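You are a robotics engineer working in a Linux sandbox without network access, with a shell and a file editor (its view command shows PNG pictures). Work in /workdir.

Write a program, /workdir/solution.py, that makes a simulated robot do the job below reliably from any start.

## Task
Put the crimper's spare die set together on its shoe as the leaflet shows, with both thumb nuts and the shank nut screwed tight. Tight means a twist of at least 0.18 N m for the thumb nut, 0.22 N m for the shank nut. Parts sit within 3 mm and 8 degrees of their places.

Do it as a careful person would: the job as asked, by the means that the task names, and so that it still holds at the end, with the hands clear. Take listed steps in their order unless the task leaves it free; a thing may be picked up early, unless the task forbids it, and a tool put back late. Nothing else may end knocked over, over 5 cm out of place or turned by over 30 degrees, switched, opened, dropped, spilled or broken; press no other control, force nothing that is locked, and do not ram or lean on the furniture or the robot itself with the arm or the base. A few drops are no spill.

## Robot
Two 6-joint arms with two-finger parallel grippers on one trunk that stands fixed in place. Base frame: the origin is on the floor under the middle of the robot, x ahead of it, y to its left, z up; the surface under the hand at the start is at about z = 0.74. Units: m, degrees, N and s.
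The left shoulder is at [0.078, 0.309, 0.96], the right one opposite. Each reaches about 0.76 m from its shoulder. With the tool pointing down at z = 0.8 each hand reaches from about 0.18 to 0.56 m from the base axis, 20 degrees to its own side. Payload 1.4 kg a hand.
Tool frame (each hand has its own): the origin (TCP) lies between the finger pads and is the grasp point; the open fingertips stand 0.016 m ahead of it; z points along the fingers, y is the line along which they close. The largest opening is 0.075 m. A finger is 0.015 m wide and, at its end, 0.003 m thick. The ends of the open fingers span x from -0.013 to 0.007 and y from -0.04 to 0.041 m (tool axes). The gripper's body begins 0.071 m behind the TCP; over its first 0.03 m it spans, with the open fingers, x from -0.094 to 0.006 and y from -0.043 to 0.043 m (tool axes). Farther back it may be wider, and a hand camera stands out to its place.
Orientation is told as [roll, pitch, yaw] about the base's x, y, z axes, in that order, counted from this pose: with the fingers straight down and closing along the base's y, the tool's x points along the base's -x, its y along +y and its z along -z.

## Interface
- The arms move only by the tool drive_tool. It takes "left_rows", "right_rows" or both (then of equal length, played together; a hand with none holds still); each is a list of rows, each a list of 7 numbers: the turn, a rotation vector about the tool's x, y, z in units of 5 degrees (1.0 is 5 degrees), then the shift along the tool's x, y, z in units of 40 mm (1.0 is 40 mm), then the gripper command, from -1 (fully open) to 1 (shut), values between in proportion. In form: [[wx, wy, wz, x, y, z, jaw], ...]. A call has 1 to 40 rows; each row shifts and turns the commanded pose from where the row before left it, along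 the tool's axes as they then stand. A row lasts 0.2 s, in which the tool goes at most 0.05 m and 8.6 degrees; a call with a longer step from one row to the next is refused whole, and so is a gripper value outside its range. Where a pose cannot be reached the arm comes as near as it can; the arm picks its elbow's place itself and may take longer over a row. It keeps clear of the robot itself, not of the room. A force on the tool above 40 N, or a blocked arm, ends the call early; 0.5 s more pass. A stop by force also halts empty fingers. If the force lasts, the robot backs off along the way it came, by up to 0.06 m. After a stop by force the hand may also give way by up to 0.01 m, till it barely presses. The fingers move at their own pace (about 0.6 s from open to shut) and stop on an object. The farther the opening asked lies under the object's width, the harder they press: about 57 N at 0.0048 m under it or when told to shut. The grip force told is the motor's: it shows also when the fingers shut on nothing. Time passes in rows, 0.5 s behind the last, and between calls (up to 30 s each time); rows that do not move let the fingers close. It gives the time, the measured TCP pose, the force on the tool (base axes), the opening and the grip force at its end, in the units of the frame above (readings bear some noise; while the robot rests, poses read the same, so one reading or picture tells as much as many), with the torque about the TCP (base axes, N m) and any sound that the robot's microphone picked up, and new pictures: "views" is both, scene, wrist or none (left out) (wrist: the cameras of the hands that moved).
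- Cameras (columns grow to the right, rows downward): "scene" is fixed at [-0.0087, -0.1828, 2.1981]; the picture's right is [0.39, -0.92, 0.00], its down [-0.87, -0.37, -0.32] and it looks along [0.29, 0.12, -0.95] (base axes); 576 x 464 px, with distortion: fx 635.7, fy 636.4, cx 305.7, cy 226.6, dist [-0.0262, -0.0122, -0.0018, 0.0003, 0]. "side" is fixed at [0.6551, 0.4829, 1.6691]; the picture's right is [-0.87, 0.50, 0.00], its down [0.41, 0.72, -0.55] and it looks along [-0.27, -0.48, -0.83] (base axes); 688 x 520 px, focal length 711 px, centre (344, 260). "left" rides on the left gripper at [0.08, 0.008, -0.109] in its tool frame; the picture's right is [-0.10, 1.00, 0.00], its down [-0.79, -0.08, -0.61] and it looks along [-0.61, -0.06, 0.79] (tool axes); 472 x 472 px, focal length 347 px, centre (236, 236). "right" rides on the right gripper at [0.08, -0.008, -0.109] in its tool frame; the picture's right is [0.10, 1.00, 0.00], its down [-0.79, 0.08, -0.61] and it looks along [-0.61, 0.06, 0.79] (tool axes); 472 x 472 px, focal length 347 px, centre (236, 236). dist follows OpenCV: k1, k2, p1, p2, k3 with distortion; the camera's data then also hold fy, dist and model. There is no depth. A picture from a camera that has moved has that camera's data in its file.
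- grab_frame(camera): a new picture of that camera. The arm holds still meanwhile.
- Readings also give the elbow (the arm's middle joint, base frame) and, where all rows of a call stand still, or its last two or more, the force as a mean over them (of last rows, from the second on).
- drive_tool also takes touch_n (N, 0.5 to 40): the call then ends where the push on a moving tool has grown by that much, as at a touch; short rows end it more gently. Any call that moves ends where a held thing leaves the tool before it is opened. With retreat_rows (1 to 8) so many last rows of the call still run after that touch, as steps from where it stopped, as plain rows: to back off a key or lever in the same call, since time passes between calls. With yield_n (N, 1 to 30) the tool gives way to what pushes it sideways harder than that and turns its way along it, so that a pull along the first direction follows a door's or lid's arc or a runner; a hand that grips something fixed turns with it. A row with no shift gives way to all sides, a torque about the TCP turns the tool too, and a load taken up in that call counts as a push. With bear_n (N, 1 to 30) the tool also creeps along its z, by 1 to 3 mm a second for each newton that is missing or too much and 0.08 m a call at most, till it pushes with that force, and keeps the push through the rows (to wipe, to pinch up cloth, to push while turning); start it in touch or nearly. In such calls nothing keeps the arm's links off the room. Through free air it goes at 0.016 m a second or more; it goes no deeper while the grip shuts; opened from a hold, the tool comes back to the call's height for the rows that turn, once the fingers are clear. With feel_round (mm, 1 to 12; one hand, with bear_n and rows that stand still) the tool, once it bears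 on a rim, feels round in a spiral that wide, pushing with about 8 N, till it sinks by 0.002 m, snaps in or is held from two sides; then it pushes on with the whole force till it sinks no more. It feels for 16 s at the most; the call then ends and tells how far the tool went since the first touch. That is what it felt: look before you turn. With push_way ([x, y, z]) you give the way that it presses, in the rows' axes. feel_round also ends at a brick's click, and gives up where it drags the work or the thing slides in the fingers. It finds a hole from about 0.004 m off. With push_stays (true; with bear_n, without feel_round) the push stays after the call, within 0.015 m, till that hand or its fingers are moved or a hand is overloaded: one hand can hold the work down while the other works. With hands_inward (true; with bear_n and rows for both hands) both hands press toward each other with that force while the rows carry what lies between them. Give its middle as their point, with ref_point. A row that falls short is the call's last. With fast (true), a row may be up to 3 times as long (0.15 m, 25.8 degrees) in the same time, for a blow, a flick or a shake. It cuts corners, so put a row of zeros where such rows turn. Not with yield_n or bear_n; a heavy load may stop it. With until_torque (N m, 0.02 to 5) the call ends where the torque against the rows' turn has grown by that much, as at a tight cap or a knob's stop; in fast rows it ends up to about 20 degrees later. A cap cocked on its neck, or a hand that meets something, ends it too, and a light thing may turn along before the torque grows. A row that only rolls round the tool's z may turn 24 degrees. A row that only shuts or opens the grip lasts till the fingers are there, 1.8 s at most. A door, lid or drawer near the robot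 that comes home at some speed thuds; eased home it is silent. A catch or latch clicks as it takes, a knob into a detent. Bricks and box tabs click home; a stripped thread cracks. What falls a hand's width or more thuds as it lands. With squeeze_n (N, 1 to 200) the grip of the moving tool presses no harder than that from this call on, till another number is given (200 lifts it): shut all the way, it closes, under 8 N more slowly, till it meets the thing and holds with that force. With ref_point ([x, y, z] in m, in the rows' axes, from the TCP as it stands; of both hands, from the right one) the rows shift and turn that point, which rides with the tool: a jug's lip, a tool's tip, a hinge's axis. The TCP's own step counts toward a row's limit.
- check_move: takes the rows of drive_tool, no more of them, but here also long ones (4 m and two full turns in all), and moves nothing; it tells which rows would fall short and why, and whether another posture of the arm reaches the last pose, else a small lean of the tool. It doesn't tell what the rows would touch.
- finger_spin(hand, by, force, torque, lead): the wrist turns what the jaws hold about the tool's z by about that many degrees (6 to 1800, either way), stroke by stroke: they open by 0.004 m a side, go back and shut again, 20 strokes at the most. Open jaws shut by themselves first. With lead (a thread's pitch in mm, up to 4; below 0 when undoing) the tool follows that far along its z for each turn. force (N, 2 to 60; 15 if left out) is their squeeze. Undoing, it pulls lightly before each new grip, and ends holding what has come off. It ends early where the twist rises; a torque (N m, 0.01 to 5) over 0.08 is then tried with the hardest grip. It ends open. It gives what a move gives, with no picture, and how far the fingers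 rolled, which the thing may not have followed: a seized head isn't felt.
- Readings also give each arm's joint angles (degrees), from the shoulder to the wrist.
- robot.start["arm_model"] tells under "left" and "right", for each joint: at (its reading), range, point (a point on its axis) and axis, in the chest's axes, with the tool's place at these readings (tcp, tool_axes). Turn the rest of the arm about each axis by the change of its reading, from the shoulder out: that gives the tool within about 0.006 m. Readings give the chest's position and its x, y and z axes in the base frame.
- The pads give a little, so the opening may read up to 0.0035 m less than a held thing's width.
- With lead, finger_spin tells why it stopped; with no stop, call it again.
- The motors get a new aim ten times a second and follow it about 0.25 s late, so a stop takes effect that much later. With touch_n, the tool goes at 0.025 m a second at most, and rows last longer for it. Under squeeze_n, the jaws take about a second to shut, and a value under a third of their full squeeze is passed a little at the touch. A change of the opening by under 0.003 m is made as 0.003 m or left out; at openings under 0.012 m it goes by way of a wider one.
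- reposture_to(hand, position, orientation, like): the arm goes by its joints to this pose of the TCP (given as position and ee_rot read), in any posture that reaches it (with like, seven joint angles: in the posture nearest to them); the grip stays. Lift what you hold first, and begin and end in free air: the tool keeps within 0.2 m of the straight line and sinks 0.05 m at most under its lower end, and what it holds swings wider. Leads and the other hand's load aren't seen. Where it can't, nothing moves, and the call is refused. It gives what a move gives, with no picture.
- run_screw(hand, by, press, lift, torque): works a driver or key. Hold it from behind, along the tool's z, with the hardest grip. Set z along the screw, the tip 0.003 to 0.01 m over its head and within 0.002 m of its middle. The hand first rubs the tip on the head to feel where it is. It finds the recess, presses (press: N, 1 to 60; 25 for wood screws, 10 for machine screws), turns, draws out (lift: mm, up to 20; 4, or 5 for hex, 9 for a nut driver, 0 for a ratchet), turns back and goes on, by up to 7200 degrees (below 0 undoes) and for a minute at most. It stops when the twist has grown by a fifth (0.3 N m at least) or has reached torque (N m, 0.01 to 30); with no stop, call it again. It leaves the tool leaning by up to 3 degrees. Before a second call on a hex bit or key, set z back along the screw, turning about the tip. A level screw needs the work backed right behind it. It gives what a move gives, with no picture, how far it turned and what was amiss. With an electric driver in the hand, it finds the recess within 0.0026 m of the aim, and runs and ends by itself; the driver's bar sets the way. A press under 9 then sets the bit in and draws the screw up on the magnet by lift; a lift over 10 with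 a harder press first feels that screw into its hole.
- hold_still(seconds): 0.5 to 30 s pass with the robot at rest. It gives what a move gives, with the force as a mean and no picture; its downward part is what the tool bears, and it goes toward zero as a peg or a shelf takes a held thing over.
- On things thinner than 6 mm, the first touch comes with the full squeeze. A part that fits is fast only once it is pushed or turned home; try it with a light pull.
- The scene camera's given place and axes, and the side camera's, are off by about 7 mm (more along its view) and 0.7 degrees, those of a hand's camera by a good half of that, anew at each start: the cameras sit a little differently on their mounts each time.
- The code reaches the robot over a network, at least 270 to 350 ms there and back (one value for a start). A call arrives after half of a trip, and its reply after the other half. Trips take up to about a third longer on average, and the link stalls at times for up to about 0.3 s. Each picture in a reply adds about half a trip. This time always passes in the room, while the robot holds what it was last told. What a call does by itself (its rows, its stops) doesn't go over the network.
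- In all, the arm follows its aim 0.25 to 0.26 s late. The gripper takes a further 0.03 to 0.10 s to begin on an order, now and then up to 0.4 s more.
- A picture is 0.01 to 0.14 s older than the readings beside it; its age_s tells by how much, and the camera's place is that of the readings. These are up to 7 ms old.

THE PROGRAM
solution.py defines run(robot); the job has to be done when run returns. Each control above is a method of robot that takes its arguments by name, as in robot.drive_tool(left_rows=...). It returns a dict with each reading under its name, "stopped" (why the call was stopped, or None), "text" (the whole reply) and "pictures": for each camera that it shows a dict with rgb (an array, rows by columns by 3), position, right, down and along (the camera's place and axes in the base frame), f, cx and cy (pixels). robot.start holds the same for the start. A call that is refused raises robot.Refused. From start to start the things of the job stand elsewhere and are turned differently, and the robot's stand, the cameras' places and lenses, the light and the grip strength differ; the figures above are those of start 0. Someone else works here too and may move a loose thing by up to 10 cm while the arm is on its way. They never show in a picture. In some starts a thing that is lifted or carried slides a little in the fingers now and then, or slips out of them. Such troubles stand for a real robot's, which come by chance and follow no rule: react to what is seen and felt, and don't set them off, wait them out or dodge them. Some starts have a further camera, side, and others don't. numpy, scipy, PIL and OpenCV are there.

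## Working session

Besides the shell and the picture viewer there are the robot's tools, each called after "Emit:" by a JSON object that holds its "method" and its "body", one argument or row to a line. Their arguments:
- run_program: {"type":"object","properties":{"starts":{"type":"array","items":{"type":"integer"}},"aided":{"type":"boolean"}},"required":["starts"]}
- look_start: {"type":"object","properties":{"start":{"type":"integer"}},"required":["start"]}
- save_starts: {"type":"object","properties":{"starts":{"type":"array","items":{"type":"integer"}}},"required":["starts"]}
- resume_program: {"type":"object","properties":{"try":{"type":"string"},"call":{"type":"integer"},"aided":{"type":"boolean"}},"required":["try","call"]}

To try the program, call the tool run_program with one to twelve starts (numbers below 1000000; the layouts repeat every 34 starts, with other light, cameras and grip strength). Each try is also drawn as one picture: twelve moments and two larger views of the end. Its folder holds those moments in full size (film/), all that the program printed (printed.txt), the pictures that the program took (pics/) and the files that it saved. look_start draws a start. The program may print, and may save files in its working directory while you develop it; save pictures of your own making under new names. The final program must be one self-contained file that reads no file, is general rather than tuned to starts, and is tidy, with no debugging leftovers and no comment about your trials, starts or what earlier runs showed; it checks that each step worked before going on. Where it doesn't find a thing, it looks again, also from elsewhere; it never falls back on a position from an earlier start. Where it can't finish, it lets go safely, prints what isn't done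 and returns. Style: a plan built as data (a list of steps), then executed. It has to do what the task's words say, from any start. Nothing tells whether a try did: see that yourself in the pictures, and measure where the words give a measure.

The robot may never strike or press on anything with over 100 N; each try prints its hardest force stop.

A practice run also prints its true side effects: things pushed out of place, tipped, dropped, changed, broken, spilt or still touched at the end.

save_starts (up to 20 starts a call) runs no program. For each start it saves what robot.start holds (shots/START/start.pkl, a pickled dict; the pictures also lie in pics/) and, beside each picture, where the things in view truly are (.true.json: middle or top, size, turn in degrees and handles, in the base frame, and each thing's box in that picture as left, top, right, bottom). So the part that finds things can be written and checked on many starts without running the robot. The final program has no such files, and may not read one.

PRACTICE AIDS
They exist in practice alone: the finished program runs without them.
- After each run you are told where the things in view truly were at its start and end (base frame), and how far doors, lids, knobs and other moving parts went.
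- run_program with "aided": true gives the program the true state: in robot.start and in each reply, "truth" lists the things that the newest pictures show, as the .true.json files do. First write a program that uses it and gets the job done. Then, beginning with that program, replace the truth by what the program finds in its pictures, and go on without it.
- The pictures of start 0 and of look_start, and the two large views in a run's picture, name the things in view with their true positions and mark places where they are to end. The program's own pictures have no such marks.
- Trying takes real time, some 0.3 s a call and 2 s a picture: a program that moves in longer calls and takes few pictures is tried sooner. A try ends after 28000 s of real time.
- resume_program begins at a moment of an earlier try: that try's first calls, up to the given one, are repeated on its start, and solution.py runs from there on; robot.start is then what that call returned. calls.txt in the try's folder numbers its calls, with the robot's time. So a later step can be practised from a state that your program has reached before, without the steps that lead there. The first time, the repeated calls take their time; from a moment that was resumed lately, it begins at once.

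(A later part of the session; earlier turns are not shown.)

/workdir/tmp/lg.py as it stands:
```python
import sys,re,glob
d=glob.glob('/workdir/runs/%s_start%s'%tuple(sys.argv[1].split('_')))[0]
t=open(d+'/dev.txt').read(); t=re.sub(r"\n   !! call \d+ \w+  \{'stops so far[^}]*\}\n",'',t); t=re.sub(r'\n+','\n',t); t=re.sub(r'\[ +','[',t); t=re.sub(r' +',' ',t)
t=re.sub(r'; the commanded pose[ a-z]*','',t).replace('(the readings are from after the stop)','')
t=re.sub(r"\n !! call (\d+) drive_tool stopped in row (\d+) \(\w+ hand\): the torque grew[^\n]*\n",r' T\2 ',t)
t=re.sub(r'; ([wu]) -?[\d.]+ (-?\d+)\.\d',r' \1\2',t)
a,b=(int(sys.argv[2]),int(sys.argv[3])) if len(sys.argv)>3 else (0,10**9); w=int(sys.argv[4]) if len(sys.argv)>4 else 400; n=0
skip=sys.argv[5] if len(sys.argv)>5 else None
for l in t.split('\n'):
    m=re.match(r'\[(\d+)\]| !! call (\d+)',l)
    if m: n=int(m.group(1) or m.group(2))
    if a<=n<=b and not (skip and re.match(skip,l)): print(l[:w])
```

```bash
cd /workdir && cat parts/78_scout.py parts/60_world.py
```

```text
class Scout:
    """Moves the arms about and looks for things."""

    NEAR = (0.2, 0.25, 0.31, 0.38, 0.45)

    def __init__(self, robot):
        self.world = World(robot)
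        self.busy, self.margin = list(self.world.arms), 32

    @property
    def floor(self):
        """An empty hand travels above the parts, in case one of them is not where it was."""
        return TABLE + (0.12 if self.world.missing(PARTS) else 0.055)

    def follow(self, arm, q):
        if not arm.held:
            arm.make_sure()
        arm.trim = np.zeros(6)
        arm.move(route(arm, self.world.terrain(), q, self.margin, 0.0 if arm.held else self.floor))

    def park(self, besides=None):
        for arm in [arm for arm in self.busy if arm is not besides]:
            self.follow(arm, np.array([80 if arm.side == "left" else -80, 0, 100, 76, 0, 0]) * DEG)
            self.busy.remove(arm)

    def travel(self, arm, q):
        """Go to q through free air, with the other arm out of the way."""
        self.park(besides=arm)
        self.busy = [arm]
        self.follow(arm, q)

    def view(self, target, arms=None, distances=NEAR, avoid=()):
        """Look at a point from close by; gives the finder for that picture and the tool's pose."""
        arm, q = viewpoint(self.world.terrain(), target, arms or self.world.arms, distances, self.margin, self.floor, avoid)
        self.travel(arm, q)
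        if arm.opening < Arm.OPEN:
            arm.drive(arm.fingers(Arm.OPEN) + arm.pause(3))
        return Finder(self.world, self.world.look(arm), arm.camera), arm.pose

    def lookouts(self):
        """Finders for pictures of the whole bench: from the scene camera, then from each raised hand."""
        self.park()
        yield Finder(self.world, self.world.overview(), self.world.scene)
        for arm, (tilt, height) in itertools.product(self.world.arms, ((10, 0.97), (25, 1.04))):
            inward = -1 if arm.side == "left" else 1
            self.travel(arm, arm.reach(pose(tool_axes(25 * inward, tilt), (0.32, -0.12 * inward, height))))
            yield Finder(self.world, arm.picture(), arm.camera)

    def survey(self):
        """Find the shoe and what else is fixed, and let each arm learn its errors on the shoe."""
        world = self.world
        for finder in self.lookouts():
            finder.discover([SHOE], 0.6)
            if world.shoe.known:
                finder.discover_leaflet()
            if not world.missing([SHOE, LEAFLET]):
                finder.discover_large()
                break
        else:
            raise Trouble(f"the {world.missing(FIXTURES)[0].kind.name} is not to be seen")
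        for arm in world.arms:
            earlier = []
            while len(earlier) < 2 or len(earlier) < 5 and not (arm.calibrated and world.shoe.match):
                earlier.append(self.view(world.shoe.middle, [arm], self.NEAR[1 if earlier else 2:], earlier)[1])
            if not (arm.calibrated and world.shoe.match):
                raise Trouble(f"the {arm.side} hand's camera does not make out the shoe")
        self.margin = 20

    def places_to_search(self, effort):
        """Where the missing parts were, what the scene camera cannot explain, and at last the whole bench."""
        world = self.world
        yield from [thing.middle for thing in world.missing(PARTS) if thing.seen]
        self.park()
        leads = Finder(world, world.overview(), world.scene, effort).leads()
        yield from sorted(leads, key=lambda place: place[1])
        yield from [holder.middle + 0.04 * Z for holder in world.known([HOLDER]) if world.missing([PILLAR])]
        if effort > 1:
            for x, y in itertools.product(np.arange(-0.6, 0.61, 0.12), np.arange(-0.15, 0.3, 0.1)):
                yield apply(world.shoe.pose, np.array([x, y, 0.015]))

    def explained(self, place):
        return any(np.linalg.norm((apply(thing.pose, thing.shape.points) - place)[:, :2], axis=1).min() < 5 * MM
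                   for thing in self.world.known([REST, *PARTS]))

    def likely_poses(self, needed, seat):
        """Where missing parts were, the holder's holes for pillars, and the seat for one that slipped over it."""
        world = self.world
        ground = world.terrain(without=world.missing(PARTS))
        yield from [(part.kind, ground.surfaced(part.shape, part.pose)) for part in world.missing(PARTS) if part.seen]
        for holder, x, y in itertools.product(world.known([HOLDER]), (-45, 45), (-40, 40)):
            yield PILLAR, holder.pose @ shifted(x * MM, y * MM, 8 * MM)
        if seat:
            yield needed, seat.pose

    def search(self, needed=None, seat=None):
        """Look about until every part is known, from new sides and less strictly in each round.

        A part that cannot be found is not looked for again until its kind is needed.
        """
        world, earlier = self.world, []

        def sought():
            return [part for part in world.missing(PARTS) if part.kind is needed or not part.given_up]

        for effort, trust in enumerate((0.6, 0.55, 0.51)):
            looked, places = [], self.places_to_search(effort)
            while sought() and (place := next(places, None)) is not None:
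                if effort == 0 and self.explained(place) or any(length(place - other) < 0.03 for other in looked):
                    continue
                looked.append(place)
                try:
                    finder, tool = self.view(place, avoid=[T for where, T in earlier if length(where - place) < 0.05])
                except Trouble:
                    continue
                earlier.append((place, tool))
                finder.effort = effort + any(part.seen for part in sought())
                finder.discover_large()
                for kind, T in self.likely_poses(needed, seat):
                    finder.discover_at(kind, T)
                finder.discover(PARTS, trust)
        for part in sought():
            part.given_up = True

    def inspect(self, part, earlier):
        """Make sure of a part from close by, unlike from the poses in earlier, which this adds to.

        A loose part that fits poorly is forgotten, to be found afresh.
        """
        for needed in (0.58, 0.54, 0.5):
            if part.known:
                earlier.append(self.view(part.middle, avoid=earlier)[1])
                if part.match and part.match.support > needed:
                    return
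        part.known = bool(part.seat)
        self.world.phantoms.append((part.kind, part.middle))
        raise Trouble(f"the {part.kind.name} is not where it was")


# ------------------------------------------------------------------ the world

class Thing(Frame):
    """A thing that was seen keeps its last pose when it is no longer known to be there."""

    def __init__(self, kind, T=np.eye(4)):
        super().__init__()
        self.kind, self.shape, self.T, self.match, self.seat = kind, kind.shape, T, None, None
        self.seen = self.known = self.given_up = False
        self.pushed = np.zeros(3)

    @property
    def middle(self):
        return apply(self.pose, self.kind.middle)


class World:
    """The things on the table, all placed in the shoe's frame, and the cameras that look at them."""

    SKIDS = (spread((0.05, 0.05, 0), (0, 0, 0.05)), spread((3, 3, 0), (0, 0, 3)))
    SHIFTS = (spread((0.08, 0.08, 0.05), 0.08), spread((3, 3, 1.5), (3, 3, 8)))
    SLIDES = (spread((0.3, 0.05, 0.3), (0.2, 0.4, 0.2)), spread((2.5, 0.1, 2.5), (1, 2, 1)), spread((6, 0.5, 6), (2, 5, 2)))

    def __init__(self, robot):
        self.robot, self.filter, self.arms, self.mishaps, self.phantoms = robot, Filter(), [], [], []
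        self.arms.extend(Arm(robot, side, self.filter, self.arms) for side in ARM_BASE)
        self.things = [self.filter.add(Thing(kind)) for kind in FIXTURES + PARTS]
        self.shoe = self.things[0]
        self.scene = self.filter.add(Frame())
        self.filter.attach(self.scene, None, axes_pose(robot.start["pictures"]["scene"]), spread(9, 0.7))

    def all(self, kind):
        return [thing for thing in self.things if thing.kind is kind]

    def known(self, kinds):
        return [thing for thing in self.things if thing.kind in kinds and thing.known]

    def missing(self, kinds):
        return [thing for thing in self.things if thing.kind in kinds and not thing.known]

    def loose(self):
        return [part for part in self.known(PARTS) if not part.seat]

    def terrain(self, without=(), more=()):
        left_out = [*without, *(arm.held for arm in self.arms)]
        return Terrain([thing for thing in self.things if thing.seen and thing not in left_out] + list(more))

    def misgiving(self, arm, T):
        """What it costs to bring the tool near to a pose in which something has gone wrong for this arm."""
        return sum(3 * np.exp(-np.sum(((T - U) / (0.8, 0.8, 0.8, 0.1)) ** 2)) for other, U in self.mishaps if other is arm)

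    def disbelief(self, kind, middle):
        """What is taken off a find where such finds have not stood a closer look before."""
        return 0.05 * sum(other is kind and length(place - middle) < 0.015 for other, place in self.phantoms)

    def put(self, thing, T, covariance):
        """Note that thing lies at T in the base frame."""
        parent = None if thing is self.shoe else self.shoe
        back = invert(parent.pose) if parent else np.eye(4)
        if thing.kind.round:
            spinless = np.eye(6) - np.outer(np.r_[0, 0, 0, T[:3, 2]], np.r_[0, 0, 0, T[:3, 2]])
            covariance = spinless @ covariance @ spinless
        self.filter.attach(thing, parent, back @ T, recast(covariance, back[:3, :3]))
        thing.seen, thing.known, thing.given_up = True, True, False

    def unsettle(self, part, height):
        """Allow for a part having moved within its play, and up or down by about height mm."""
        self.filter.loosen(part, spread((0.6, 0.6, height), (0.5, 0.5, 0 if part.kind.round else 0.5)))

    def in_front_of(self, shape, T, camera, besides=None):
        """The known things that may hide a shape at T from the camera, with their poses before it."""
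        def cone(shape, T):
            corners = apply(T, shape.corners)
            middle = corners.mean(axis=0)
            radius = np.linalg.norm(corners - middle, axis=1).max()
            return middle / length(middle), np.arcsin(min(1.0, radius / length(middle)))

        back, (way, angle), others = invert(camera.pose), cone(shape, T), []
        for thing in self.things:
            if thing.known and thing is not besides:
                other_way, other_angle = cone(thing.shape, back @ thing.pose)
                if np.arccos(np.clip(way @ other_way, -1, 1)) < angle + other_angle:
                    others.append((thing.shape, back @ thing.pose))
        return others

    def _slacks(self, thing):
        """How far a thing may have moved in its parent's frame since it was last seen, the likeliest first."""
        if thing is self.shoe:
            return [np.zeros((6, 6))]
        if thing.kind in FIXTURES:
            return self.SKIDS
        if thing.parent is self.shoe:
            shifts = self.SHIFTS[:1] if thing.seat else self.SHIFTS
            return [recast(shift, lever=-thing.T[:3, :3] @ thing.kind.middle) for shift in shifts]
        return [recast(slide, lever=thing.T[:3, 3] - Z * 0.01) for slide in self.SLIDES]

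    def measure(self, thing, picture, camera):
        """Fit a known thing in a picture and learn from that; one that plainly is not there is no longer known."""
        T, covariance = self.filter.expect(thing, camera)
        picture, others = picture.suited(thing.shape, T), self.in_front_of(thing.shape, T, camera, thing)
        shown, best = len(picture.visible(thing.shape, T, others)), None
        if shown < 20:
            return
        needed, wariness = (0.4, 0.02) if any(arm.held is thing for arm in self.arms) else (0.5, 0.0)
        for slack in self._slacks(thing):
            doubt = covariance + recast(slack, T[:3, :3] @ thing.T[:3, :3].T)
            match = picture.locate(thing.shape, T, doubt, others)
            surprise = gap(match.T, T) @ np.linalg.solve(doubt + spread(0.3, 0.3), gap(match.T, T))
            kept = picture.drawn(thing.shape, match.T).sum() / picture.drawn(thing.shape, T).sum()
            worth = match.support * min(1.0, 1.05 * kept, 1.1 * match.count / shown) - wariness * surprise
            if worth > needed and surprise < 30:
                thing.match, best, needed = match, slack, worth + 0.1
                if worth > 0.72:
                    break
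            needed = max(needed, 0.5)
        if thing.match:
            self.filter.loosen(thing, best)
            self.filter.update(thing, camera, thing.match)
        elif thing.parent is self.shoe and not thing.seat and T[2, 3] < 0.35:
            thing.known = shown < 0.6 * len(thing.shape.outline(invert(T)[:3, 3]))

    def look(self, arm):
        """Take a picture and measure everything known that it shows, the largest things first."""
        picture, back = arm.picture(), invert(arm.camera.pose)
        shown = {}
        for thing in self.things:
            thing.match = None
            if thing.known and thing.kind is not LEAFLET and length(apply(back, thing.middle)) < 0.5:
                shown[thing] = len(picture.visible(thing.shape, back @ thing.pose)) * thing.shape.spacing
        for thing in sorted(shown, key=lambda thing: -shown[thing] * (3 if thing is self.shoe else 1)):
            if shown[thing]:
                self.measure(thing, picture, arm.camera)
        return picture

    def overview(self):
        return Picture(self.robot.grab_frame(camera="scene")["pictures"]["scene"])
```

```bash
cd /workdir && cat parts/80_worker.py
```

```text
# ------------------------------------------------------------------ handling

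class Worker(Scout):
    """Picks parts up and puts them down."""

    SWING = np.array([0.04, 0, 0, 0, 0.04, 0.06]) * DEG

    @staticmethod
    def rise(arm, mm, pace=0.4):
        """Go straight up as far as the arm reaches."""
        T = forward(arm.side, arm.wanted)
        path = (arm.solve(raised(T, height), 0) for height in np.linspace(0, mm, int(mm / 12) + 2)[1:])
        arm.move(list(itertools.takewhile(lambda q: q is not None, path)), pace)

    def glide(self, arm, target, within, sight):
        """Come down to target(), on a slant so that no joint has to turn back, and centre there."""
        def stage(above):
            return arm.reach(raised(target(), above)) - self.SWING * above

        arm.move([stage(20), stage(13)], 0.5, 0.6)
        sight()
        arm.move([stage(6)], 0.4, 0.5)
        arm.move([stage(0)], 0.4)
        sight()
        self.centre(arm, target, within)

    @staticmethod
    def centre(arm, target, within):
        for _ in range(4):
            miss = (apply(target(), arm.tip) - apply(arm.pose, arm.tip))[:2]
            if length(miss) < within * MM:
                break
            arm.inch(miss)

    @staticmethod
    def descend(arm, target, height):
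        """Bring the open fingers from height mm above target() down to it."""
        arm.move([arm.reach(backed(target(), each)) for each in np.linspace(height, 2, 3)[1:]], 0.4)
        for _ in range(4):
            left = gap(arm.pose, target())[2] / MM
            if abs(left) < 1.2:
                break
            arm.move([arm.reach(raised(forward(arm.side, arm.wanted), -np.clip(left, -3, 3)))], 0.4)

    def approach(self, part, hold, within):
        """Bring the hand down to a hold, guided by pictures; fingers that are shut may hide the part."""
        arm, world, planned = hold.arm, self.world, part.pose
        in_part = hold.turn @ hold.grip.T

        def target():
            return part.pose @ in_part

        def sight():
            world.look(arm)
            step = gap(part.pose, planned)
            if hold.opening and not part.match or length(step[:3]) > 15 * MM or length(step[3:]) > 12 * DEG:
                raise Trouble(f"the {part.kind.name} is not where it was")

        fingertips = apply(target(), hand_at(hold.opening))[:, 2].min()
        clear = (apply(part.pose, part.shape.corners)[:, 2].max() - fingertips) / MM + 3
        self.travel(arm, arm.reach(raised(backed(target(), clear), 30)))
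        arm.opening = hold.opening
        sight()
        self.glide(arm, lambda: backed(target(), clear), within, sight)
        self.descend(arm, target, clear)

    def pick(self, part, hold):
        self.approach(part, hold, min((hold.opening / MM - hold.grip.pinch.width) / 6, 1.5))
        part.T = part.T @ hold.turn
        self.grasp(hold.arm, part, hold.grip.pinch)
        self.rise(hold.arm, 40)
        self.check_hold(hold.arm)

    def shove(self, part):
        hold, part.pushed = Shover(self.world, part).best()
        dev('\nSHOVE', part.kind.name, hold.arm.side, part.middle * 1000, 'by', part.pushed / MM, 'cost', float(hold.cost))
        arm, arm.opening = hold.arm, hold.opening
        self.approach(part, hold, 1.0)
        start = forward(arm.side, arm.wanted)
        arm.move([arm.reach(shifted(*part.pushed * share) @ start) for share in np.linspace(0, 1, 6)[1:]], 0.2)
        self.world.put(part, shifted(*part.pushed) @ part.pose, spread(10, 10))
        self.rise(arm, 40)

    def turn_over(self, plate):
        turner = Turner(self.world, plate)
        swing = turner.swing(plate.pose)
        if not swing:
            return self.transfer(plate, turner.roomy_seat())
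        hold, path = swing
        arm = hold.arm
        dev('\nTURN', hold.arm.side, plate.middle * 1000, 'cost', float(hold.cost))
        self.approach(plate, hold, 1.5)
        plate.known = False
        arm.drive(arm.relax() + arm.pause() + arm.fingers(0.0) + arm.pause(6), squeeze_n=10)
        arm.move(path, 0.25)
        arm.drive(arm.fingers(hold.opening) + arm.pause(2))
        self.rise(arm, 40)

    def grasp(self, arm, part, pinch):
        """Shut the fingers on a part, which squares it up between them."""
        arm.pinch, spare = pinch, arm.opening
        arm.drive(arm.relax() + arm.pause() + arm.fingers(0.0) + arm.pause(2), squeeze_n=200)
        if not arm.gripping or arm.width / MM > pinch.width + 2:
            arm.drive(arm.fingers(spare) + arm.pause(2))
            raise Trouble(f"the {part.kind.name} is not between the fingers")
        T = invert(arm.pose) @ part.pose
        centre = np.array(pinch.centre) * MM
        across = np.cross(Y, np.cross(T[:3, 2], Y)) if pinch.round else Y
        now = T[:3, 2] if pinch.round else T[:3, :3] @ pinch.axis
        R = rotation(np.cross(now, across / length(across))) @ T[:3, :3]
        T = pose(R, apply(T, centre) * (1, 0, 1) - R @ centre)
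        self.world.filter.attach(part, arm.joints, T, recast(spread((0.8, 0.3, 0.8), (0.7, 1, 0.7)), lever=-R @ centre))
        arm.held = part

    def check_hold(self, arm):
        """Look how the part sits in the fingers."""
        for _ in range(2):
            if arm.gripping:
                self.world.look(arm)
                if arm.held.match:
                    return
        raise Trouble(f"the {arm.held.kind.name} has slipped")

    def release(self, arm, opening):
        part, rows = arm.held, arm.relax()
        self.world.put(part, part.pose, spread(1.5, 2))
        arm.held = None
        arm.drive(rows + arm.fingers(opening) + arm.pause(2))

    @staticmethod
    def stir(arm, T, radius):
        """Rows that circle once about T, pressing lightly."""
        angles = np.linspace(0, 2.5 * np.pi, 11)
        circle = [shifted(*(radius * MM * np.array([np.cos(a), np.sin(a)]))) @ T for a in angles] if radius else []
        return arm.rows([arm.reach(U) for U in [T, *circle, T]], 0.3, push=1.0) + arm.pause()

    def work_in(self, arm, target, lowest, sunk=np.inf):
        """Press the held part down to lowest mm above target(), stirring it if it sticks above sunk; gives its height."""
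        def height():
            return gap(arm.pose, target())[2] / MM

        for radius in (0, 2, 3.5):
            before = np.inf
            while lowest + 1 < height() < before - 1.5:
                before = height()
                arm.drive(self.stir(arm, raised(target(), max(before - 7, lowest - 3)), radius if before > sunk else 0))
                dev('in', radius * (before > sunk), height())
        return height()

    def place(self, seat, hold):
        """Bring the held part over its seat and down into it, and let go."""
        arm, part = hold.arm, hold.arm.held
        planned = part.T[:3, 2]

        def target():
            return seat.pose @ hold.turn @ invert(part.T)

        def sight():
            self.check_hold(arm)
            if length(part.T[:3, 2] - planned) > 12 * DEG:
                raise Trouble(f"the {part.kind.name} has turned in the fingers")

        self.travel(arm, arm.reach(raised(target(), seat.entry + 27)))
        sight()
        for _ in range(4):
            self.glide(arm, lambda: raised(target(), seat.entry + 3.5), seat.play, sight)
            dev('over', gap(arm.pose, target()) / U6)
            height = self.work_in(arm, target, hold.drop, seat.sunk)
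            if height < max(seat.sunk, hold.drop + 1):
                break
            arm.drive(arm.relax())
            self.rise(arm, seat.entry + 16 - height)
        else:
            raise Trouble(f"the {part.kind.name} does not go in")
        self.release(arm, hold.opening)
        doubt = spread((0.7, 0.7, 4), (1.5, 1.5, 3)) if seat.entry else spread((2, 2, 0.5), (0.5, 0.5, 3))
        self.world.put(part, seat.pose @ hold.turn, doubt)
        self.rise(arm, 40)
        self.world.look(arm)

    def transfer(self, part, goal, waiting=()):
        """Take a part to goal or to the next stop on its way there.

        If that cannot be, a part that hinders it is moved, or else it is looked at afresh and then pushed.
        """
        self.inspect(part, [])
        if part.kind is PLATE and part.pose[2, 2] < -0.5 and goal and goal.T[2, 2] > 0:
            return self.turn_over(part)
        planner = Planner(self.world, part)
        try:
            hold, seat = planner.first_transfer(goal)
        except Blocked:
            other = in_the_way(self.world, part, goal, (*waiting, part))
            if other:
                return self.transfer(other, None, (*waiting, part))
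            if not self.world.mishaps:
                self.shove(part)
            part.known, self.world.mishaps = False, []
            return
        dev_plan(self, part, hold, seat is goal)
        self.pick(part, hold)
        seat, hold = planner.placing(hold.arm, seat)
        dev_plan(self, part, hold, seat is goal)
        self.place(seat, hold)

    def set_down(self, arm):
        """Lower what the arm holds onto free table by touch, however it sits in the fingers."""
        part = arm.held
        seat, hold = Planner(self.world, part).placing(arm, None)
        T = seat.pose @ hold.turn @ invert(part.T)
        self.travel(arm, arm.reach(raised(T, 30)))
        self.work_in(arm, lambda: T, -10)
        self.release(arm, hold.opening)
        part.known = False

    def recover(self):
        """Get the hands empty and up, after whatever went wrong.

        Fingers that have lost a part may have shut on what it was to go over, and must not carry that off.
        """
        for arm in list(self.busy):
            arm.drive(arm.relax() + arm.pause())
            part, tip = arm.held, apply(arm.pose, Z[None] * FINGERTIP * MM)
            height = tip[0, 2] - self.world.terrain().height(tip, 5)[0]
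            if part and (arm.gripping or arm.width > 2 * MM and height > 2 * part.kind.middle[2]):
                self.set_down(arm)
            elif part:
                self.world.put(part, raised(part.pose, (TABLE - part.pose[2, 3]) / MM), spread(30, 30))
                part.known, arm.held = False, None
            if arm.opening < arm.width - 2 * MM:
                arm.drive(arm.fingers(arm.width + 12 * MM) + arm.pause(2))
            self.rise(arm, 40)
```

```bash
cd /workdir && cat parts/90_plan.py parts/85_screwing.py; cat tmp/fn.py
```

```text
# ------------------------------------------------------------------ the job

@dataclass
class Step:
    """Seat a part at a point (mm) of the shoe or the plate, and screw it tight if a torque (N m) is given."""
    task: str
    part: Kind
    on: Kind
    at: tuple
    entry: float
    sunk: float
    drops: tuple = (0,)
    play: float = 1.0
    torque: float = 0.0

    @property
    def T(self):
        return shifted(*np.array(self.at) * MM)


SIDES = (("left", -1), ("right", 1))
PLAN = [
    Step("die block in its pocket", BLOCK, SHOE, (0, DIE_LINE, 18), entry=6, sunk=2.5, play=0.7),
    *(Step(f"clamp on the {side} stud", CLAMP, SHOE, (sign * STUD_OFFSET, DIE_LINE, 24), entry=19, sunk=12, drops=(0, 8))
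      for side, sign in SIDES),
    *(Step(f"thumb nut tight on the {side} stud", THUMB_NUT, SHOE, (sign * STUD_OFFSET, DIE_LINE, 34),
           entry=9, sunk=6.6, drops=(4.5,), torque=0.33) for side, sign in SIDES),
    Step("stop pin in the front hole", PIN, SHOE, (0, PIN_LINE, 11), entry=13, sunk=4, play=0.7),
    *(Step(f"pillar in the {side} hole", PILLAR, SHOE, (sign * PILLAR_OFFSET, DIE_LINE, 4), entry=20, sunk=4)
      for side, sign in SIDES),
    *(Step(f"spring over the {side} pillar", SPRING, SHOE, (sign * PILLAR_OFFSET, DIE_LINE, 24),
           entry=73, sunk=20, drops=(0, 10)) for side, sign in SIDES),
    Step("punch plate on the pillars", PLATE, SHOE, (0, DIE_LINE, 69), entry=28, sunk=6),
    Step("punch through the boss", PUNCH, PLATE, (0, 0, -17), entry=37, sunk=5),
    Step("shank nut tight on the boss", SHANK_NUT, PLATE, (0, 0, 12), entry=18, sunk=7, drops=(6,), torque=0.45),
]


class Fitter(Worker):
    """Carries out the steps of the plan."""

    TRIES = 16
    OVER_SHOE = Shape(9).block((-97, 97), (-43, 43), (SHOE_TOP, 150))
    upset = False

    def fetch_early(self):
        """Bring out a part that those before it in the plan would wall in; tells whether there is none."""
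        world, ghosts, before = self.world, [], {}
        places = {SHOE: world.shoe.pose}
        for step in PLAN:
            before[step.part] = list(ghosts)
            places[step.part] = places[step.on] @ step.T
            ghosts.append(Thing(step.part, places[step.part]))
        self.search()
        for part in world.loose():
            if length(part.middle - world.shoe.middle) < 0.2 and walled_in(world, part, before[part.kind]):
                self.transfer(part, None)
                return False
        return True

    def sits(self, part, seat, above):
        """Whether the part is down in its seat, at most above mm too high; in doubt it is looked at from other sides."""
        earlier = [arm.pose for arm in self.busy]
        for look in range(3):
            if look:
                self.world.unsettle(part, 3)
                self.inspect(part, earlier)
            aside, height, angle = part.kind.miss(part.pose, seat.pose)
            dev('sits', aside, height, angle)
            if aside > 6 or abs(height) > 15:
                break
            if part.match and -2.5 < height < above and angle < 7.5:
                return True
        return False

    def advance(self, step, seat):
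        """Bring a step one move nearer to its end; tells whether it is done."""
        self.search(step.part, seat)
        parts = [part for part in self.world.known([step.part]) if part.seat in (None, seat)]
        if not parts:
            raise Lost(f"the {step.part.name} is not to be found")
        part = min(parts, key=lambda part: length(part.middle - seat.pose[:3, 3]))
        for other in self.world.loose():
            if other is not part and self.OVER_SHOE.contains(apply(other.T, other.shape.points)).any():
                self.transfer(other, None)
                return False
        if not part.seat and not self.sits(part, seat, step.sunk + 2 if step.torque else 2.5):
            self.transfer(part, seat)
            return False
        if step.torque:
            Screwer(self, part, seat).tighten(step.torque)
            if not self.sits(part, seat, 2.5):
                raise Trouble(f"the {step.part.name} is tight but not down")
        part.seat = seat
        return True

    def carry_out(self, step):
        seat = Seat(self.world.all(step.on)[0], step.T, step.entry, step.sunk, step.drops, step.play)
        self.persist(step.task, partial(self.advance, step, seat))

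    def persist(self, task, move):
        """Make move after move until the task is done, recovering from those that fail."""
        trouble = Trouble("it does not come to an end")
        for _ in range(self.TRIES):
            try:
                if self.upset:
                    self.recover()
                    self.upset = False
                if move():
                    return
            except Lost:
                raise
            except (Trouble, self.world.robot.Refused) as error:
                self.upset, trouble = True, error
                self.world.mishaps += [(arm, arm.pose) for arm in self.busy]
                print(f"{task}: {error}")
        raise trouble


def run(robot):
    fitter, left = Fitter(robot), list(PLAN)
    try:
        fitter.survey()
        with suppress(Trouble, robot.Refused):
            fitter.persist("making room", fitter.fetch_early)
        while left:
            fitter.carry_out(left[0])
            print("done:", left.pop(0).task)
    except (Trouble, robot.Refused) as error:
        print(f"Stopped, because {error}.  Not done: {'; '.join(step.task for step in left)}.")
    try:
        fitter.recover()
        fitter.park()
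    except (Trouble, robot.Refused) as error:
        print(f"The hands could not be put away, because {error}.")


# ------------------------------------------------------------------ screwing

class Screwer:
    """Turns a nut that stands on its thread, stroke by stroke, about the upright through it."""

    OVERLAP, SPARE, DRAG, CAUGHT = {"thumb nut": (14, 6.5), "shank nut": (23, 11)}, 6, 0.14, 3.5

    def __init__(self, worker, nut, seat):
        self.worker, self.world, self.nut, self.seat = worker, worker.world, nut, seat
        self.pinch = nut.kind.pinches[0]
        self.opening = (self.pinch.width + 2 * self.SPARE) * MM
        self.arm, self.tilt, self.first, self.last = self._best_sweep()

    def tool(self, heading, tilt):
        top, overlap = self.OVERLAP[self.nut.kind.name]
        R = tool_axes(heading, tilt)
        return pose(R, self.nut.pose[:3, 3] + (Z * (top - overlap) - R @ (tilt / 15, 0, FINGERTIP)) * MM)

    def _best_sweep(self):
        """The arm, tilt and headings that give long strokes without much tilt."""
        terrain, hand, sweeps = self.world.terrain(without=[self.nut]), hand_at(self.opening), []
        for arm, tilt in itertools.product(self.world.arms, range(0, 51, 10)):
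            def works(heading):
                qs = [arm.solve(raised(self.tool(heading, tilt), height), 5) for height in (6, -4, 30)]
                return (all(q is not None and Planner.strain(arm, q) < 2 for q in qs)
                        and terrain.room(arm, qs[0], hand) >= 3)

            for possible, run in itertools.groupby(range(150, -151, -10), works):
                headings = list(run)
                if possible:
                    extra = max(0, headings[0] - headings[-1] - 160) / 2
                    first, last = headings[0] - extra, headings[-1] + extra
                    doubt = max(self.world.misgiving(arm, self.tool(heading, tilt)) for heading in headings)
                    sweeps.append((first - last - 1.2 * tilt - 5 * doubt, arm, tilt, first, last))
        best = max(sweeps, key=lambda sweep: sweep[0], default=None)
        if best is None or best[3] - best[4] < 20:
            raise Trouble(f"no room to turn the {self.nut.kind.name}")
        return best[1:]

    def path(self, start, end, height=0.0):
        return [self.arm.reach(raised(self.tool(heading, self.tilt), height))
                for heading in np.linspace(start, end, int(abs(end - start) / 6.5) + 2)[1:]]

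    def target(self):
        return self.tool(self.first, self.tilt)

    def sight(self):
        """Look at the nut; once it has run down its thread a little, it is there to stay."""
        self.world.unsettle(self.nut, 0.8)
        if self.seat.on is not self.world.shoe:
            self.world.unsettle(self.seat.on, 0.3)
        self.world.look(self.arm)
        aside, height, _ = self.nut.kind.miss(self.nut.pose, self.seat.pose)
        if self.nut.match and aside < 6 and height < self.CAUGHT:
            self.nut.seat = self.seat
        if not self.nut.known:
            raise Trouble(f"the {self.nut.kind.name} is not on its thread")

    @property
    def heading(self):
        across = self.arm.pose[:3, 1]
        return np.arctan2(-across[0], across[1]) / DEG

    @property
    def twist(self):
        return self.arm.reply[self.arm.side + "_wrist_torque"][2]

    @property
    def astray(self):
        """Whether the fingers are rolling off the nut, as they do when it no longer turns with them."""
        return length(gap(self.arm.pose, self.tool(self.heading, self.tilt))[:2]) > 6 * MM

    def come_down(self, look):
        """Bring the open fingers down round the nut, at the first heading."""
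        arm = self.arm
        for again in range(3):
            arm.move([arm.reach(raised(self.target(), height)) for height in (12, 8)], 0.5, 0.6)
            if look or again:
                self.sight()
            self.worker.centre(arm, self.target, 2)
            self.worker.descend(arm, self.target, 8)
            miss = gap(arm.pose, self.target())[:3] / MM
            dev('\nz', gap(self.nut.pose, self.seat.pose)[2] / MM, 'take', miss)
            if length(miss[:2]) < 3.5 and miss[2] < 3:
                return
            self.worker.rise(arm, 20)
        raise Trouble(f"the fingers do not get round the {self.nut.kind.name}")

    def grip(self):
        return self.arm.relax() + self.arm.pause() + self.arm.fingers(0.0) + self.arm.pause(2)

    def check_grip(self):
        if not self.arm.gripping:
            raise Trouble(f"the fingers have come off the {self.nut.kind.name}")

    def stroke(self, rows, start):
        """After these rows, turn from heading start to the end of the sweep; tells whether the nut held back.

        The twist is read at uneven steps, as it dips each time the fingers slip over a corner of a tight nut.
        """
        arm = self.arm
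        for end in [self.last + left for left in (124, 87, 50, 13, 0) if self.last + left < start - 5]:
            stopped = arm.attempt(rows + arm.rows(self.path(start, end), 1.0, 1.0) + arm.pause(),
                                  squeeze_n=40, until_torque=0.25)
            dev('e', length(gap(arm.pose, self.tool(self.heading, self.tilt))[:2]) / MM, round(self.twist * 100))
            self.check_grip()
            if stopped or self.twist > self.DRAG or self.astray:
                return True
            rows, start = [], end
        return False

    def wring(self, torque):
        """Grip hard and turn by small steps for as long as the nut holds back; tells whether it did with that torque."""
        arm = self.arm
        arm.drive(self.grip(), squeeze_n=200)
        start, about, twists = forward(arm.side, arm.wanted), shifted(*self.nut.pose[:3, 3]), []
        for angle in np.arange(2.5, min(self.first - self.last, 60), 2.5):
            self.check_grip()
            arm.drive(arm.rows([arm.reach(about @ turned(Z, -angle) @ invert(about) @ start)], 1.0, 1.0) + arm.pause(2))
            dev('w', self.heading, self.twist * 100)
            twists.append(self.twist)
            if len(twists) > 1 and np.mean(twists[-2:]) > torque:
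                return True
            if self.astray or len(twists) > 4 and max(twists[-5:]) < self.DRAG:
                break
        return False

    def let_go(self):
        arm, heading = self.arm, self.heading
        return arm.relax() + arm.pause() + arm.fingers(self.opening) + arm.pause() + arm.rows(self.path(heading, heading, 14))

    def tighten(self, torque):
        arm, held_back = self.arm, bool(self.nut.seat)
        dev('\nSCREW', arm.side, 'tilt', self.tilt, 'sweep', self.first, self.last)
        self.worker.travel(arm, arm.reach(raised(self.target(), 27)))
        arm.opening, arm.pinch = self.opening, self.pinch
        for count in range(int(14 * 360 / (self.first - self.last))):
            self.come_down(held_back or count % 2 == 0)
            if not held_back:
                held_back = self.stroke(self.grip(), self.first)
            elif self.wring(torque):
                arm.drive(self.let_go())
                self.worker.rise(arm, 15)
                return self.sight()
            elif self.twist < self.DRAG and not self.astray:
                held_back = self.stroke([], self.heading)
            arm.drive(self.let_go() + arm.rows(self.path(self.heading, self.first, 17)), squeeze_n=200)
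        raise Trouble(f"the {self.nut.kind.name} does not come tight")
"""finder on the pictures of a run: effort kind run:calls ... (the kind's loose things are forgotten first) -> tmp/m.png"""
import os; os.environ['OMP_NUM_THREADS']=os.environ['OPENBLAS_NUM_THREADS']='1'
import sys; sys.path.insert(0,'/workdir/src')
from harness import *
cv2.setNumThreads(1)
from multiprocessing import Pool
effort=int(sys.argv[1]); 
def job(a):
    name,run,n=a; S=runs.load(run); s=S[max(k for k in S if k<=n and S[k]['side']!='scene')]; p=runs.picture(s); w=world(int(run.split('_')[1]),s); f=Finder(w,p,w.scene,effort); log=[]
    for t,seated in zip(w.things,s['seated']):
        t.seat=seated or None
        if t.kind.name==name and not seated and t.known and (name!='spring'): t.known=False
    def note(fi,find,thing,trust):
        T=fi.camera.pose@find.match.T
        if find.trust>.3: log.append('%s%s %.2f/%.2f %s t%.0f'%('*' if thing else '',find.kind.name,find.trust,find.match.support,np.round(apply(T,find.kind.middle),3),np.degrees(np.arccos(T[2,2]))))
    core.dev_find=note; before=[t.known for t in w.things]
    t=time.time(); f.discover_large(); f.discover(PARTS,.55); back=invert(w.scene.pose)
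    im=show.draw(p,[(t.shape,back@t.pose,(0,255,0),[]) for t,b in zip(w.things,before) if t.known and not b],1,flip=True,text='%s %d'%(run,s['n']))
    return '%s %d %.0fs '%(run,s['n'],time.time()-t)+'; '.join(log), cv2.resize(im,(390,390),interpolation=cv2.INTER_AREA)
if __name__=='__main__':
    jobs=[]
    for a in sys.argv[2:]:
        if ':' not in a: name=a
        else: jobs+=[(name,a.split(':')[0],int(n)) for n in a.split(':')[1].split(',')]
    with Pool(2) as P: R=P.map(job,jobs,1)
    for r in R: print(r[0])
    ims=[r[1] for r in R]; ims+=[ims[0]*0]*(-len(ims)%4)
    cv2.imwrite('/workdir/tmp/m.png',np.vstack([np.hstack(ims[i:i+4]) for i in range(0,len(ims),4)])[...,::-1])
```

```bash
cd /workdir && cat parts/25_kinds.py parts/55_terrain.py; cat tmp/ed.py; cat build.py
```

```text
# ------------------------------------------------------------------ kinds of things

@dataclass
class Pinch:
    """A place to take a part, in its frame (mm): the fingers meet at centre, along axis."""
    centre: tuple
    axis: np.ndarray
    width: float
    depths: tuple = (8, 4)
    cost: float = 0.0
    round: bool = True


@dataclass(eq=False)
class Grip:
    """The tool's pose in a part's frame."""
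    T: np.ndarray
    pinch: Pinch
    cost: float


@dataclass(eq=False)
class Kind:
    """A kind of thing.  It may rest upright or turned by one of topples; the first usual of these are common.

    Between two grips a round part may be laid down as in its first topple.
    """
    name: str
    shape: Shape
    colours: tuple
    pinches: tuple = ()
    round: bool = False
    reversible: bool = False
    shiny: bool = False
    weight: float = 0.0
    topples: tuple = ()
    usual: int = 1

    @cached_property
    def middle(self):
        return (self.shape.corners.min(axis=0) + self.shape.corners.max(axis=0)) / 2

    @cached_property
    def radius(self):
        return np.linalg.norm(self.shape.corners - self.middle, axis=1).max()

    @property
    def large(self):
        return self.radius > 0.06

    def grounded(self, R):
        """The pose in which the part, turned by R, touches a level surface with its middle over the origin."""
        T = pose(R) @ shifted(*-self.middle)
        return shifted(z=-apply(T, self.shape.corners)[:, 2].min()) @ T

    @cached_property
    def rests(self):
        """The poses in which the part lies on a level surface; upright first."""
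        return [self.grounded(rotation(axis * angle * DEG)) for axis, angle in ((Y, 0), *self.topples)]

    @cached_property
    def leanings(self):
        """Poses in between the rests, in which the part may lean on something."""
        return [self.grounded(rotation(axis * angle * DEG) @ rest[:3, :3])
                for rest in self.rests for axis in ((Y,) if self.round else (X, Y)) for angle in (-22, 22)]

    @cached_property
    def grips(self):
        grips = []
        for pinch, angle, aside in itertools.product(self.pinches, range(0, 360, 5), (0, 4)):
            along = rotation(pinch.axis * angle * DEG) @ (X if pinch.axis[2] else -Z)
            R = np.c_[np.cross(pinch.axis, along), pinch.axis, along]
            for rank, depth in enumerate(pinch.depths):
                T = pose(R, (pinch.centre - R @ (aside, 0, FINGERTIP - depth)) * MM)
                hand = apply(T, hand_at((pinch.width + 1.5) * MM))
                if not self.shape.contains(hand).any():
                    grips.append(Grip(T, pinch, pinch.cost + 0.5 * rank + 0.08 * aside))
        return grips

    def equivalents(self, T):
        """The poses in which the part looks just as it does at T."""
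        if not self.round:
            poses = [T, T @ turned(Z, 180)]
        elif abs(T[2, 2]) > 0.95:
            poses = [T @ turned(Z, angle) for angle in range(0, 360, 15)]
        else:
            level = np.arctan2(T[2, 1], T[2, 0]) / DEG
            poses = [T @ turned(Z, level), T @ turned(Z, level + 180)]
        over = shifted(*2 * self.middle) @ turned(Y, 180)
        return poses + [U @ over for U in poses if self.reversible]

    def miss(self, T, upright):
        """How far the part at T is from an upright pose: aside and above in mm, and turned in degrees."""
        step = min((gap(U, upright) for U in self.equivalents(T)), key=lambda step: length(step[3:]))
        return length(step[:2]) / MM, step[2] / MM, length(step[3:5] if self.round else step[3:]) / DEG


SHOE = Kind("shoe", SHAPES["shoe"], ("grey",))
LEAFLET = Kind("leaflet", SHAPES["leaflet"], ("grey", "wood"))
HOLDER = Kind("holder", SHAPES["holder"], ("wood",))
BOARD = Kind("board", SHAPES["board"], ("wood",))
REST = Kind("rest", SHAPES["rest"], ("wood",))
CARTON = Kind("carton", SHAPES["carton"], ("wood", "yellow", "grey"))
BLOCK = Kind("die block", SHAPES["die block"], ("grey",),
             (Pinch((0, 0, 16), X, 24, (6, 3), 0, False), Pinch((0, 0, 12), Y, 36, (6, 3), 0.3, False)),
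             shiny=True, weight=1.8, topples=((X, 90), (Y, 180), (Y, 114)))
CLAMP = Kind("clamp", SHAPES["clamp"], ("grey",),
             (Pinch((0, 0, 7), Y, 28, (3.5, 2), 0, False), Pinch((0, 0, 7), X, 36, (3.5, 2), 0, False),
              Pinch((11, 0, 7), Y, 28, (2.5,), 1.2, False), Pinch((0, 7, 7), X, 36, (2.5,), 1.2, False)),
             reversible=True, weight=0.75, topples=((X, 90), (Y, 90)))
THUMB_NUT = Kind("thumb nut", SHAPES["thumb nut"], ("yellow", "wood", "grey"),
                 (Pinch((0, 0, 10), Y, 24.6, (4, 2)), Pinch((0, 0, 7), Y, 24.6, (2.5,), 5.0)),
                 round=True, weight=0.4, topples=((Y, 90), (Y, 180)))
PIN = Kind("stop pin", SHAPES["stop pin"], ("red",), (Pinch((0, 0, 21), Y, 14, (5, 3)), Pinch((0, 0, 17), Y, 14, (3,), 5.0)),
           round=True, weight=0.1, topples=((Y, 90), (Y, 77), (Y, 180)), usual=3)
PILLAR = Kind("pillar", SHAPES["pillar"], ("grey",), (Pinch((0, 0, 78), Y, 16, (10, 4)),),
              round=True, reversible=True, shiny=True, weight=1.4, topples=((Y, 90),))
SPRING = Kind("spring", SHAPES["spring"], ("yellow",), (Pinch((0, 0, 33), Y, 26, (10, 6)),),
              round=True, reversible=True, weight=0.4, topples=((Y, 90),))
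PLATE = Kind("punch plate", SHAPES["punch plate"], ("blue",),
             (Pinch((0, 0, 8), Y, 40, (4.5, 3), 0, False), Pinch((0, 0, 3), Y, 40, (2.5,), 3.0, False),
              Pinch((0, 16, 6), Z, 12, (3,), 4.0, False),
              *(Pinch((0, 0, 18), rotation(Z * angle * DEG) @ X, 20.4, (2.3,), 4.0) for angle in range(-60, 61, 20))),
             weight=3.0, topples=tuple((X, angle) for angle in (20, -20, 90, -90, 145, -145, 180)), usual=3)
PUNCH = Kind("punch", SHAPES["punch"], ("grey",), (Pinch((0, 0, 42), Y, 16, (4, 2)), Pinch((0, 0, 30), Y, 9.8, (2.5,), 5.0)),
             round=True, shiny=True, weight=0.3, topples=((Y, 82), (Y, 180)))
SHANK_NUT = Kind("shank nut", SHAPES["shank nut"], ("grey",),
                 (Pinch((0, 0, 14), Y, 34, (8, 4)), Pinch((0, 0, 36), Y, 15.8, (7, 4), 0.3),
                  Pinch((0, 0, 21.5), Z, 43, (8, 4), 2.0, False)),
                 round=True, weight=0.9, topples=((Y, 91), (Y, 114), (Y, 180)), usual=3)
FIXTURES = (SHOE, LEAFLET, HOLDER, BOARD, REST, CARTON)
PARTS = (PLATE, SPRING, SPRING, PILLAR, PILLAR, SHANK_NUT, BLOCK, CLAMP, CLAMP, THUMB_NUT, THUMB_NUT, PIN, PUNCH)


# ------------------------------------------------------------------ obstacles

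def hand_points():
    """Points on the hand, as three sets: one finger at no opening, the rest of the hand, and a unit ball."""
    outside = [(-7, 3, 16), (7, 3, 16), (-14, 4, 8), (7, 4, 8), (-29, 6, -10), (7, 7, -10),
               (-50, 10, -32), (8, 16, -32), (-94, 14, -57), (9, 34, -57)]
    tip, root = ([(x, y, z) for x, thick, z in corners for y in (0, thick)] for corners in (outside[:6], outside[4:]))
    camera = [(x, y, z) for x, z in ((89, -100), (102, -121), (84, -136), (66, -114)) for y in (-23, 23)]
    body = (Shape(1).block((-98, 12), (-46, 46), (-100, -55)).round_solid(((36, -200), (36, -100)), -44)
            .solid(camera).block((-20, 70), (-12, 12), (-135, -113)))
    ball = np.array([p for p in itertools.product((-1, 0, 1), repeat=3) if any(p)], float)
    return (np.vstack([Solid(tip).skin(4), Solid(root).skin(9)]), body.skin(16),
            ball / np.linalg.norm(ball, axis=1, keepdims=True))


FINGERTIP = 16
FINGER, HAND_BODY, BALL = hand_points()


def hand_at(opening):
    finger = FINGER + Y * opening / 2
    return np.vstack([finger, finger * (1, -1, 1), HAND_BODY])


OPEN_HAND = hand_at(Arm.OPEN)


class Terrain:
    """The height of everything on the table, mapped again with each of several margins around it."""

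    CORNER, CELLS = np.array([0.0, -0.85]), (1050, 1700)
    MARGINS = (2, 3, 5, 8, 12, 20, 32)
    DECK_EDGE, DECK_GUARD, DECK_TOP = 0.15, 0.172, 0.885

    def __init__(self, things):
        heights = np.full(self.CELLS, TABLE, np.float32)
        heights[:int(self.DECK_EDGE / MM)] = self.DECK_TOP
        for thing in things:
            for solid in thing.shape.solids:
                self._draw(heights, solid, thing.pose)
        self.maps = []
        for grown in range(1, self.MARGINS[-1] + 1):
            brush = cv2.getStructuringElement(cv2.MORPH_CROSS if grown % 2 else cv2.MORPH_RECT, (3, 3))
            heights = cv2.dilate(heights, brush)
            if grown in self.MARGINS:
                self.maps.append(heights)

    def _draw(self, heights, solid, T):
        cells = np.round((apply(T, solid.corners)[:, :2] - self.CORNER) / MM).astype(np.int32)
        low, high = np.maximum(cells.min(axis=0), 0), np.minimum(cells.max(axis=0) + 1, self.CELLS)
        if (high <= low).any():
            return
        mask = np.zeros(high - low, np.uint8)
        cv2.fillConvexPoly(mask, cv2.convexHull(np.ascontiguousarray((cells - low)[:, ::-1], np.int32)), 1)
        x, y = (np.mgrid[low[0]:high[0], low[1]:high[1]].T * MM + self.CORNER).T
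        top = np.full(x.shape, apply(T, solid.corners)[:, 2].max())
        for a, b, c, d in solid.planes @ invert(T):
            if c > 0.3:
                top = np.minimum(top, -(a * x + b * y + d) / c)
        window = heights[low[0]:high[0], low[1]:high[1]]
        window[:] = np.maximum(window, top * mask)

    def _cells(self, points):
        return tuple(np.clip(np.round((points[:, :2] - self.CORNER) / MM), 0, np.array(self.CELLS) - 1).astype(int).T)

    def height(self, points, margin):
        """The highest ground within margin mm of each point."""
        return self.maps[self.MARGINS.index(margin)][self._cells(points)]

    def surfaced(self, shape, T):
        """T, raised to the surface if the shape would be sunk a little in the ground all round."""
        corners = apply(T, shape.corners)
        sunk = (self.height(corners, 2).min() - corners[:, 2].min()) / MM
        return raised(T, sunk) if 0 < sunk < 12 else T

    def clearance(self, points):
        """The widest margin (mm) that all these points keep."""
        rows, columns = self._cells(points)
        z = points[:, 2]
        for margin, heights in zip(self.MARGINS[::-1], self.maps[::-1]):
            near = z < heights[rows, columns] + margin * MM
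            if not near.any():
                return margin
            rows, columns, z = rows[near], columns[near], z[near]
        return 0

    def guarded(self, arm, q):
        """Whether the robot, going by its own readings, would keep the hand from coming so near to its deck."""
        x, _, z = apply(forward(arm.side, arm.joints.reading_for(q)), OPEN_HAND).T
        return ((x < self.DECK_GUARD) & (z < self.DECK_TOP)).any()

    def room(self, arm, q, points, floor=0.0):
        """The clearance of an arm at q whose hand, with its load, is made of points and is to stay above floor."""
        T, joints, _ = chain(arm.side, q)
        if (points @ T[2, :3]).min() + T[2, 3] < floor or T[0, 3] < 0.4 and self.guarded(arm, q):
            return 0
        centres = [joints[4], joints[3], 0.7 * joints[3] + 0.3 * joints[2], 0.4 * joints[3] + 0.6 * joints[2]]
        return self.clearance(np.vstack([apply(T, points)] + [centre + 0.045 * BALL for centre in centres]))
def sub(f,a,b):
    f='/workdir/'+f if '/' in f else __import__('glob').glob('/workdir/parts/%s*'%f)[0]
    s=open(f).read(); assert s.count(a)==1,(f,s.count(a),a); open(f,'w').write(s.replace(a,b))
"""Joins parts/*.py into solution.py (and core.py for offline tests); an optional dev tail is appended to solution.py only."""
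import glob, sys
text = ''.join(open(f).read() for f in sorted(glob.glob('/workdir/parts/*.py')))
import re
tidy = ''.join(l for l in text.splitlines(True) if not re.search(r'\bdev(_find|_plan)?\(', l))
open('/workdir/src/core.py', 'w').write(text)
if len(sys.argv) == 1: text = tidy
for tail in sys.argv[1:]:
    text += '\n\n' + open(tail).read()
open('/workdir/solution.py', 'w').write(text)
import builtins, symtable
top = symtable.symtable(text, 'solution.py', 'exec')
defined = {s.get_name() for s in top.get_symbols() if s.is_assigned() or s.is_imported() or s.is_namespace()} | set(dir(builtins))
used = set()
def walk(t):
    for s in t.get_symbols():
        if s.is_global() and s.is_referenced():
            used.add(s.get_name())
            if s.get_name() not in defined and not s.get_name().startswith('__'): print('UNDEFINED', s.get_name(), 'in', t.get_name())
    for c in t.get_children(): walk(c)
walk(top)
if len(sys.argv) == 1 and 'def run(' in text: print('unused:', sorted(defined - used - set(dir(builtins))))
```

```bash
cd /workdir && grep -c "not between" runs/04[0-9]_*/printed.txt | grep -v ":0"; python tmp/lg.py 049_416 0 100000 150 2>/dev/null | tail -50 | cut -c1-170
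```

```text
runs/041_start308/printed.txt:2
runs/044_start352/printed.txt:7
runs/044_start355/printed.txt:11
runs/047_start364/printed.txt:1
runs/047_start372/printed.txt:1
runs/049_start409/printed.txt:2
runs/049_start410/printed.txt:1
runs/049_start416/printed.txt:9
[628] place direct cost 2.3 drop 0 width 39.8 slid [-0.7 -0. -0.3 0.1 0.2 -0. ]; 
[635] t=1446 DROP punch plate [0.44 -0.08 0.85] width 11.5; 
[635] punch plate on the pillars: the right arm stopped: the held thing was let fall
in 0 27.7; in 0 26.7; in 0 26.3; in 0.0 26.0; 
[646] FOUND punch plate 0.71/0.80 at [0.255, -0.023, 0.762] tilt 89 sits 178.4 -47.6 98.5; 
[648] t=1468 PICK punch plate left via tilt -3 cost 2.3 opening 30.0; 
[663] place via cost 0.0 drop 0 width 11.8 slid [0.7 -1. -0.1 2.6 1.1 0.3]; over [0.7 -1.6 4.6 -0. 0.5 -0.4]; in 0 -2.8; sits 326.5 -45.5 109.8; 
[677] t=1547 PICK punch plate left direct tilt -39 cost 3.5 opening 38.4; 
[679] punch plate on the pillars: the punch plate is not where it was
sits 317.7 -45.1 110.4; 
[684] t=1583 PICK punch plate left direct tilt -35 cost 4.9 opening 38.4; 
[696] punch plate on the pillars: the punch plate is not between the fingers
sits 317.0 -46.6 110.5; 
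[701] t=1631 PICK punch plate left direct tilt -35 cost 7.2 opening 38.4; 
[712] punch plate on the pillars: the punch plate is not between the fingers
sits 316.6 -47.1 110.8; 
[717] t=1681 PICK punch plate left direct tilt -20 cost 7.8 opening 38.4; 
[724] punch plate on the pillars: the punch plate is not where it was
sits 320.4 -52.7 102.3; 
[729] t=1723 PICK punch plate left direct tilt -32 cost 10.3 opening 31.4; 
[743] punch plate on the pillars: the punch plate is not between the fingers
sits 314.9 -49.8 111.0; 
[748] t=1780 PICK punch plate left via tilt 1 cost 2.0 opening 30.0; 
[760] place via cost 0.0 drop 0 width 11.8 slid [2.6 -1.5 2.4 2.9 1.5 0.1]; over [-0.1 -0.3 3.9 -0. 0. -0.2]; in 0 -4.6; sits 177.5 -47.7 97.4; 
[774] t=1846 PICK punch plate left direct tilt -24 cost 3.0 opening 38.4; 
[785] punch plate on the pillars: the punch plate is not between the fingers
sits 175.5 -50.5 98.3; 
[790] t=1904 PICK punch plate left direct tilt -40 cost 6.0 opening 38.4; 
[801] punch plate on the pillars: the punch plate is not between the fingers
sits 176.4 -49.3 98.5; 
[806] t=1961 PICK punch plate left via tilt -0 cost 2.1 opening 30.0; 
[818] punch plate on the pillars: the punch plate is not between the fingers
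sits 176.7 -51.4 104.9; 
[823] t=2014 PICK punch plate right via tilt 5 cost 2.4 opening 30.0; 
[835] punch plate on the pillars: the punch plate is not between the fingers
sits 176.4 -52.1 104.3; 
[840] t=2077 PICK punch plate left direct tilt -21 cost 8.5 opening 27.4; 
[854] punch plate on the pillars: the punch plate is not between the fingers
sits 164.6 -55.7 90.6; 
[859] t=2141 PICK punch plate right direct tilt -14 cost 4.5 opening 31.4; 
[871] punch plate on the pillars: the punch plate is not between the fingers
sits 177.3 -55.0 87.4; 
[876] t=2193 PICK punch plate right direct tilt -12 cost 6.7 opening 38.4; 
[876] punch plate on the pillars: the right arm does not reach
sits 177.3 -55.1 87.4; 
[880] t=2221 PICK punch plate left direct tilt -27 cost 8.3 opening 38.4; 
[883] FORGOT punch plate; 
[883] punch plate on the pillars: the punch plate is not where it was
[883] Stopped, because the punch plate is not where it was. Not done: punch plate on the pillars; punch through the boss; shank nut tight on the boss.
```

```bash
cd /workdir && timeout 500 python tmp/fn.py 1 "punch plate" 049_416:646,677,684,701,717,748,774,790 | cut -c1-400
```

```text
049_416 646 3s *punch plate 0.69/0.78 [ 0.254 -0.024  0.763] t89
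049_416 677 3s *punch plate 0.77/0.85 [0.301 0.233 0.76 ] t93
049_416 684 5s *punch plate 0.74/0.81 [0.33  0.226 0.763] t90
049_416 701 6s *punch plate 0.32/0.38 [0.328 0.228 0.765] t86; *punch plate 0.79/0.86 [0.325 0.226 0.759] t93
049_416 717 3s *punch plate 0.77/0.85 [0.314 0.222 0.759] t91
049_416 748 2s *punch plate 0.60/0.67 [0.327 0.226 0.763] t91
049_416 774 3s *punch plate 0.77/0.83 [0.263 0.017 0.782] t98
049_416 790 2s *punch plate 0.65/0.81 [0.273 0.01  0.76 ] t83
```

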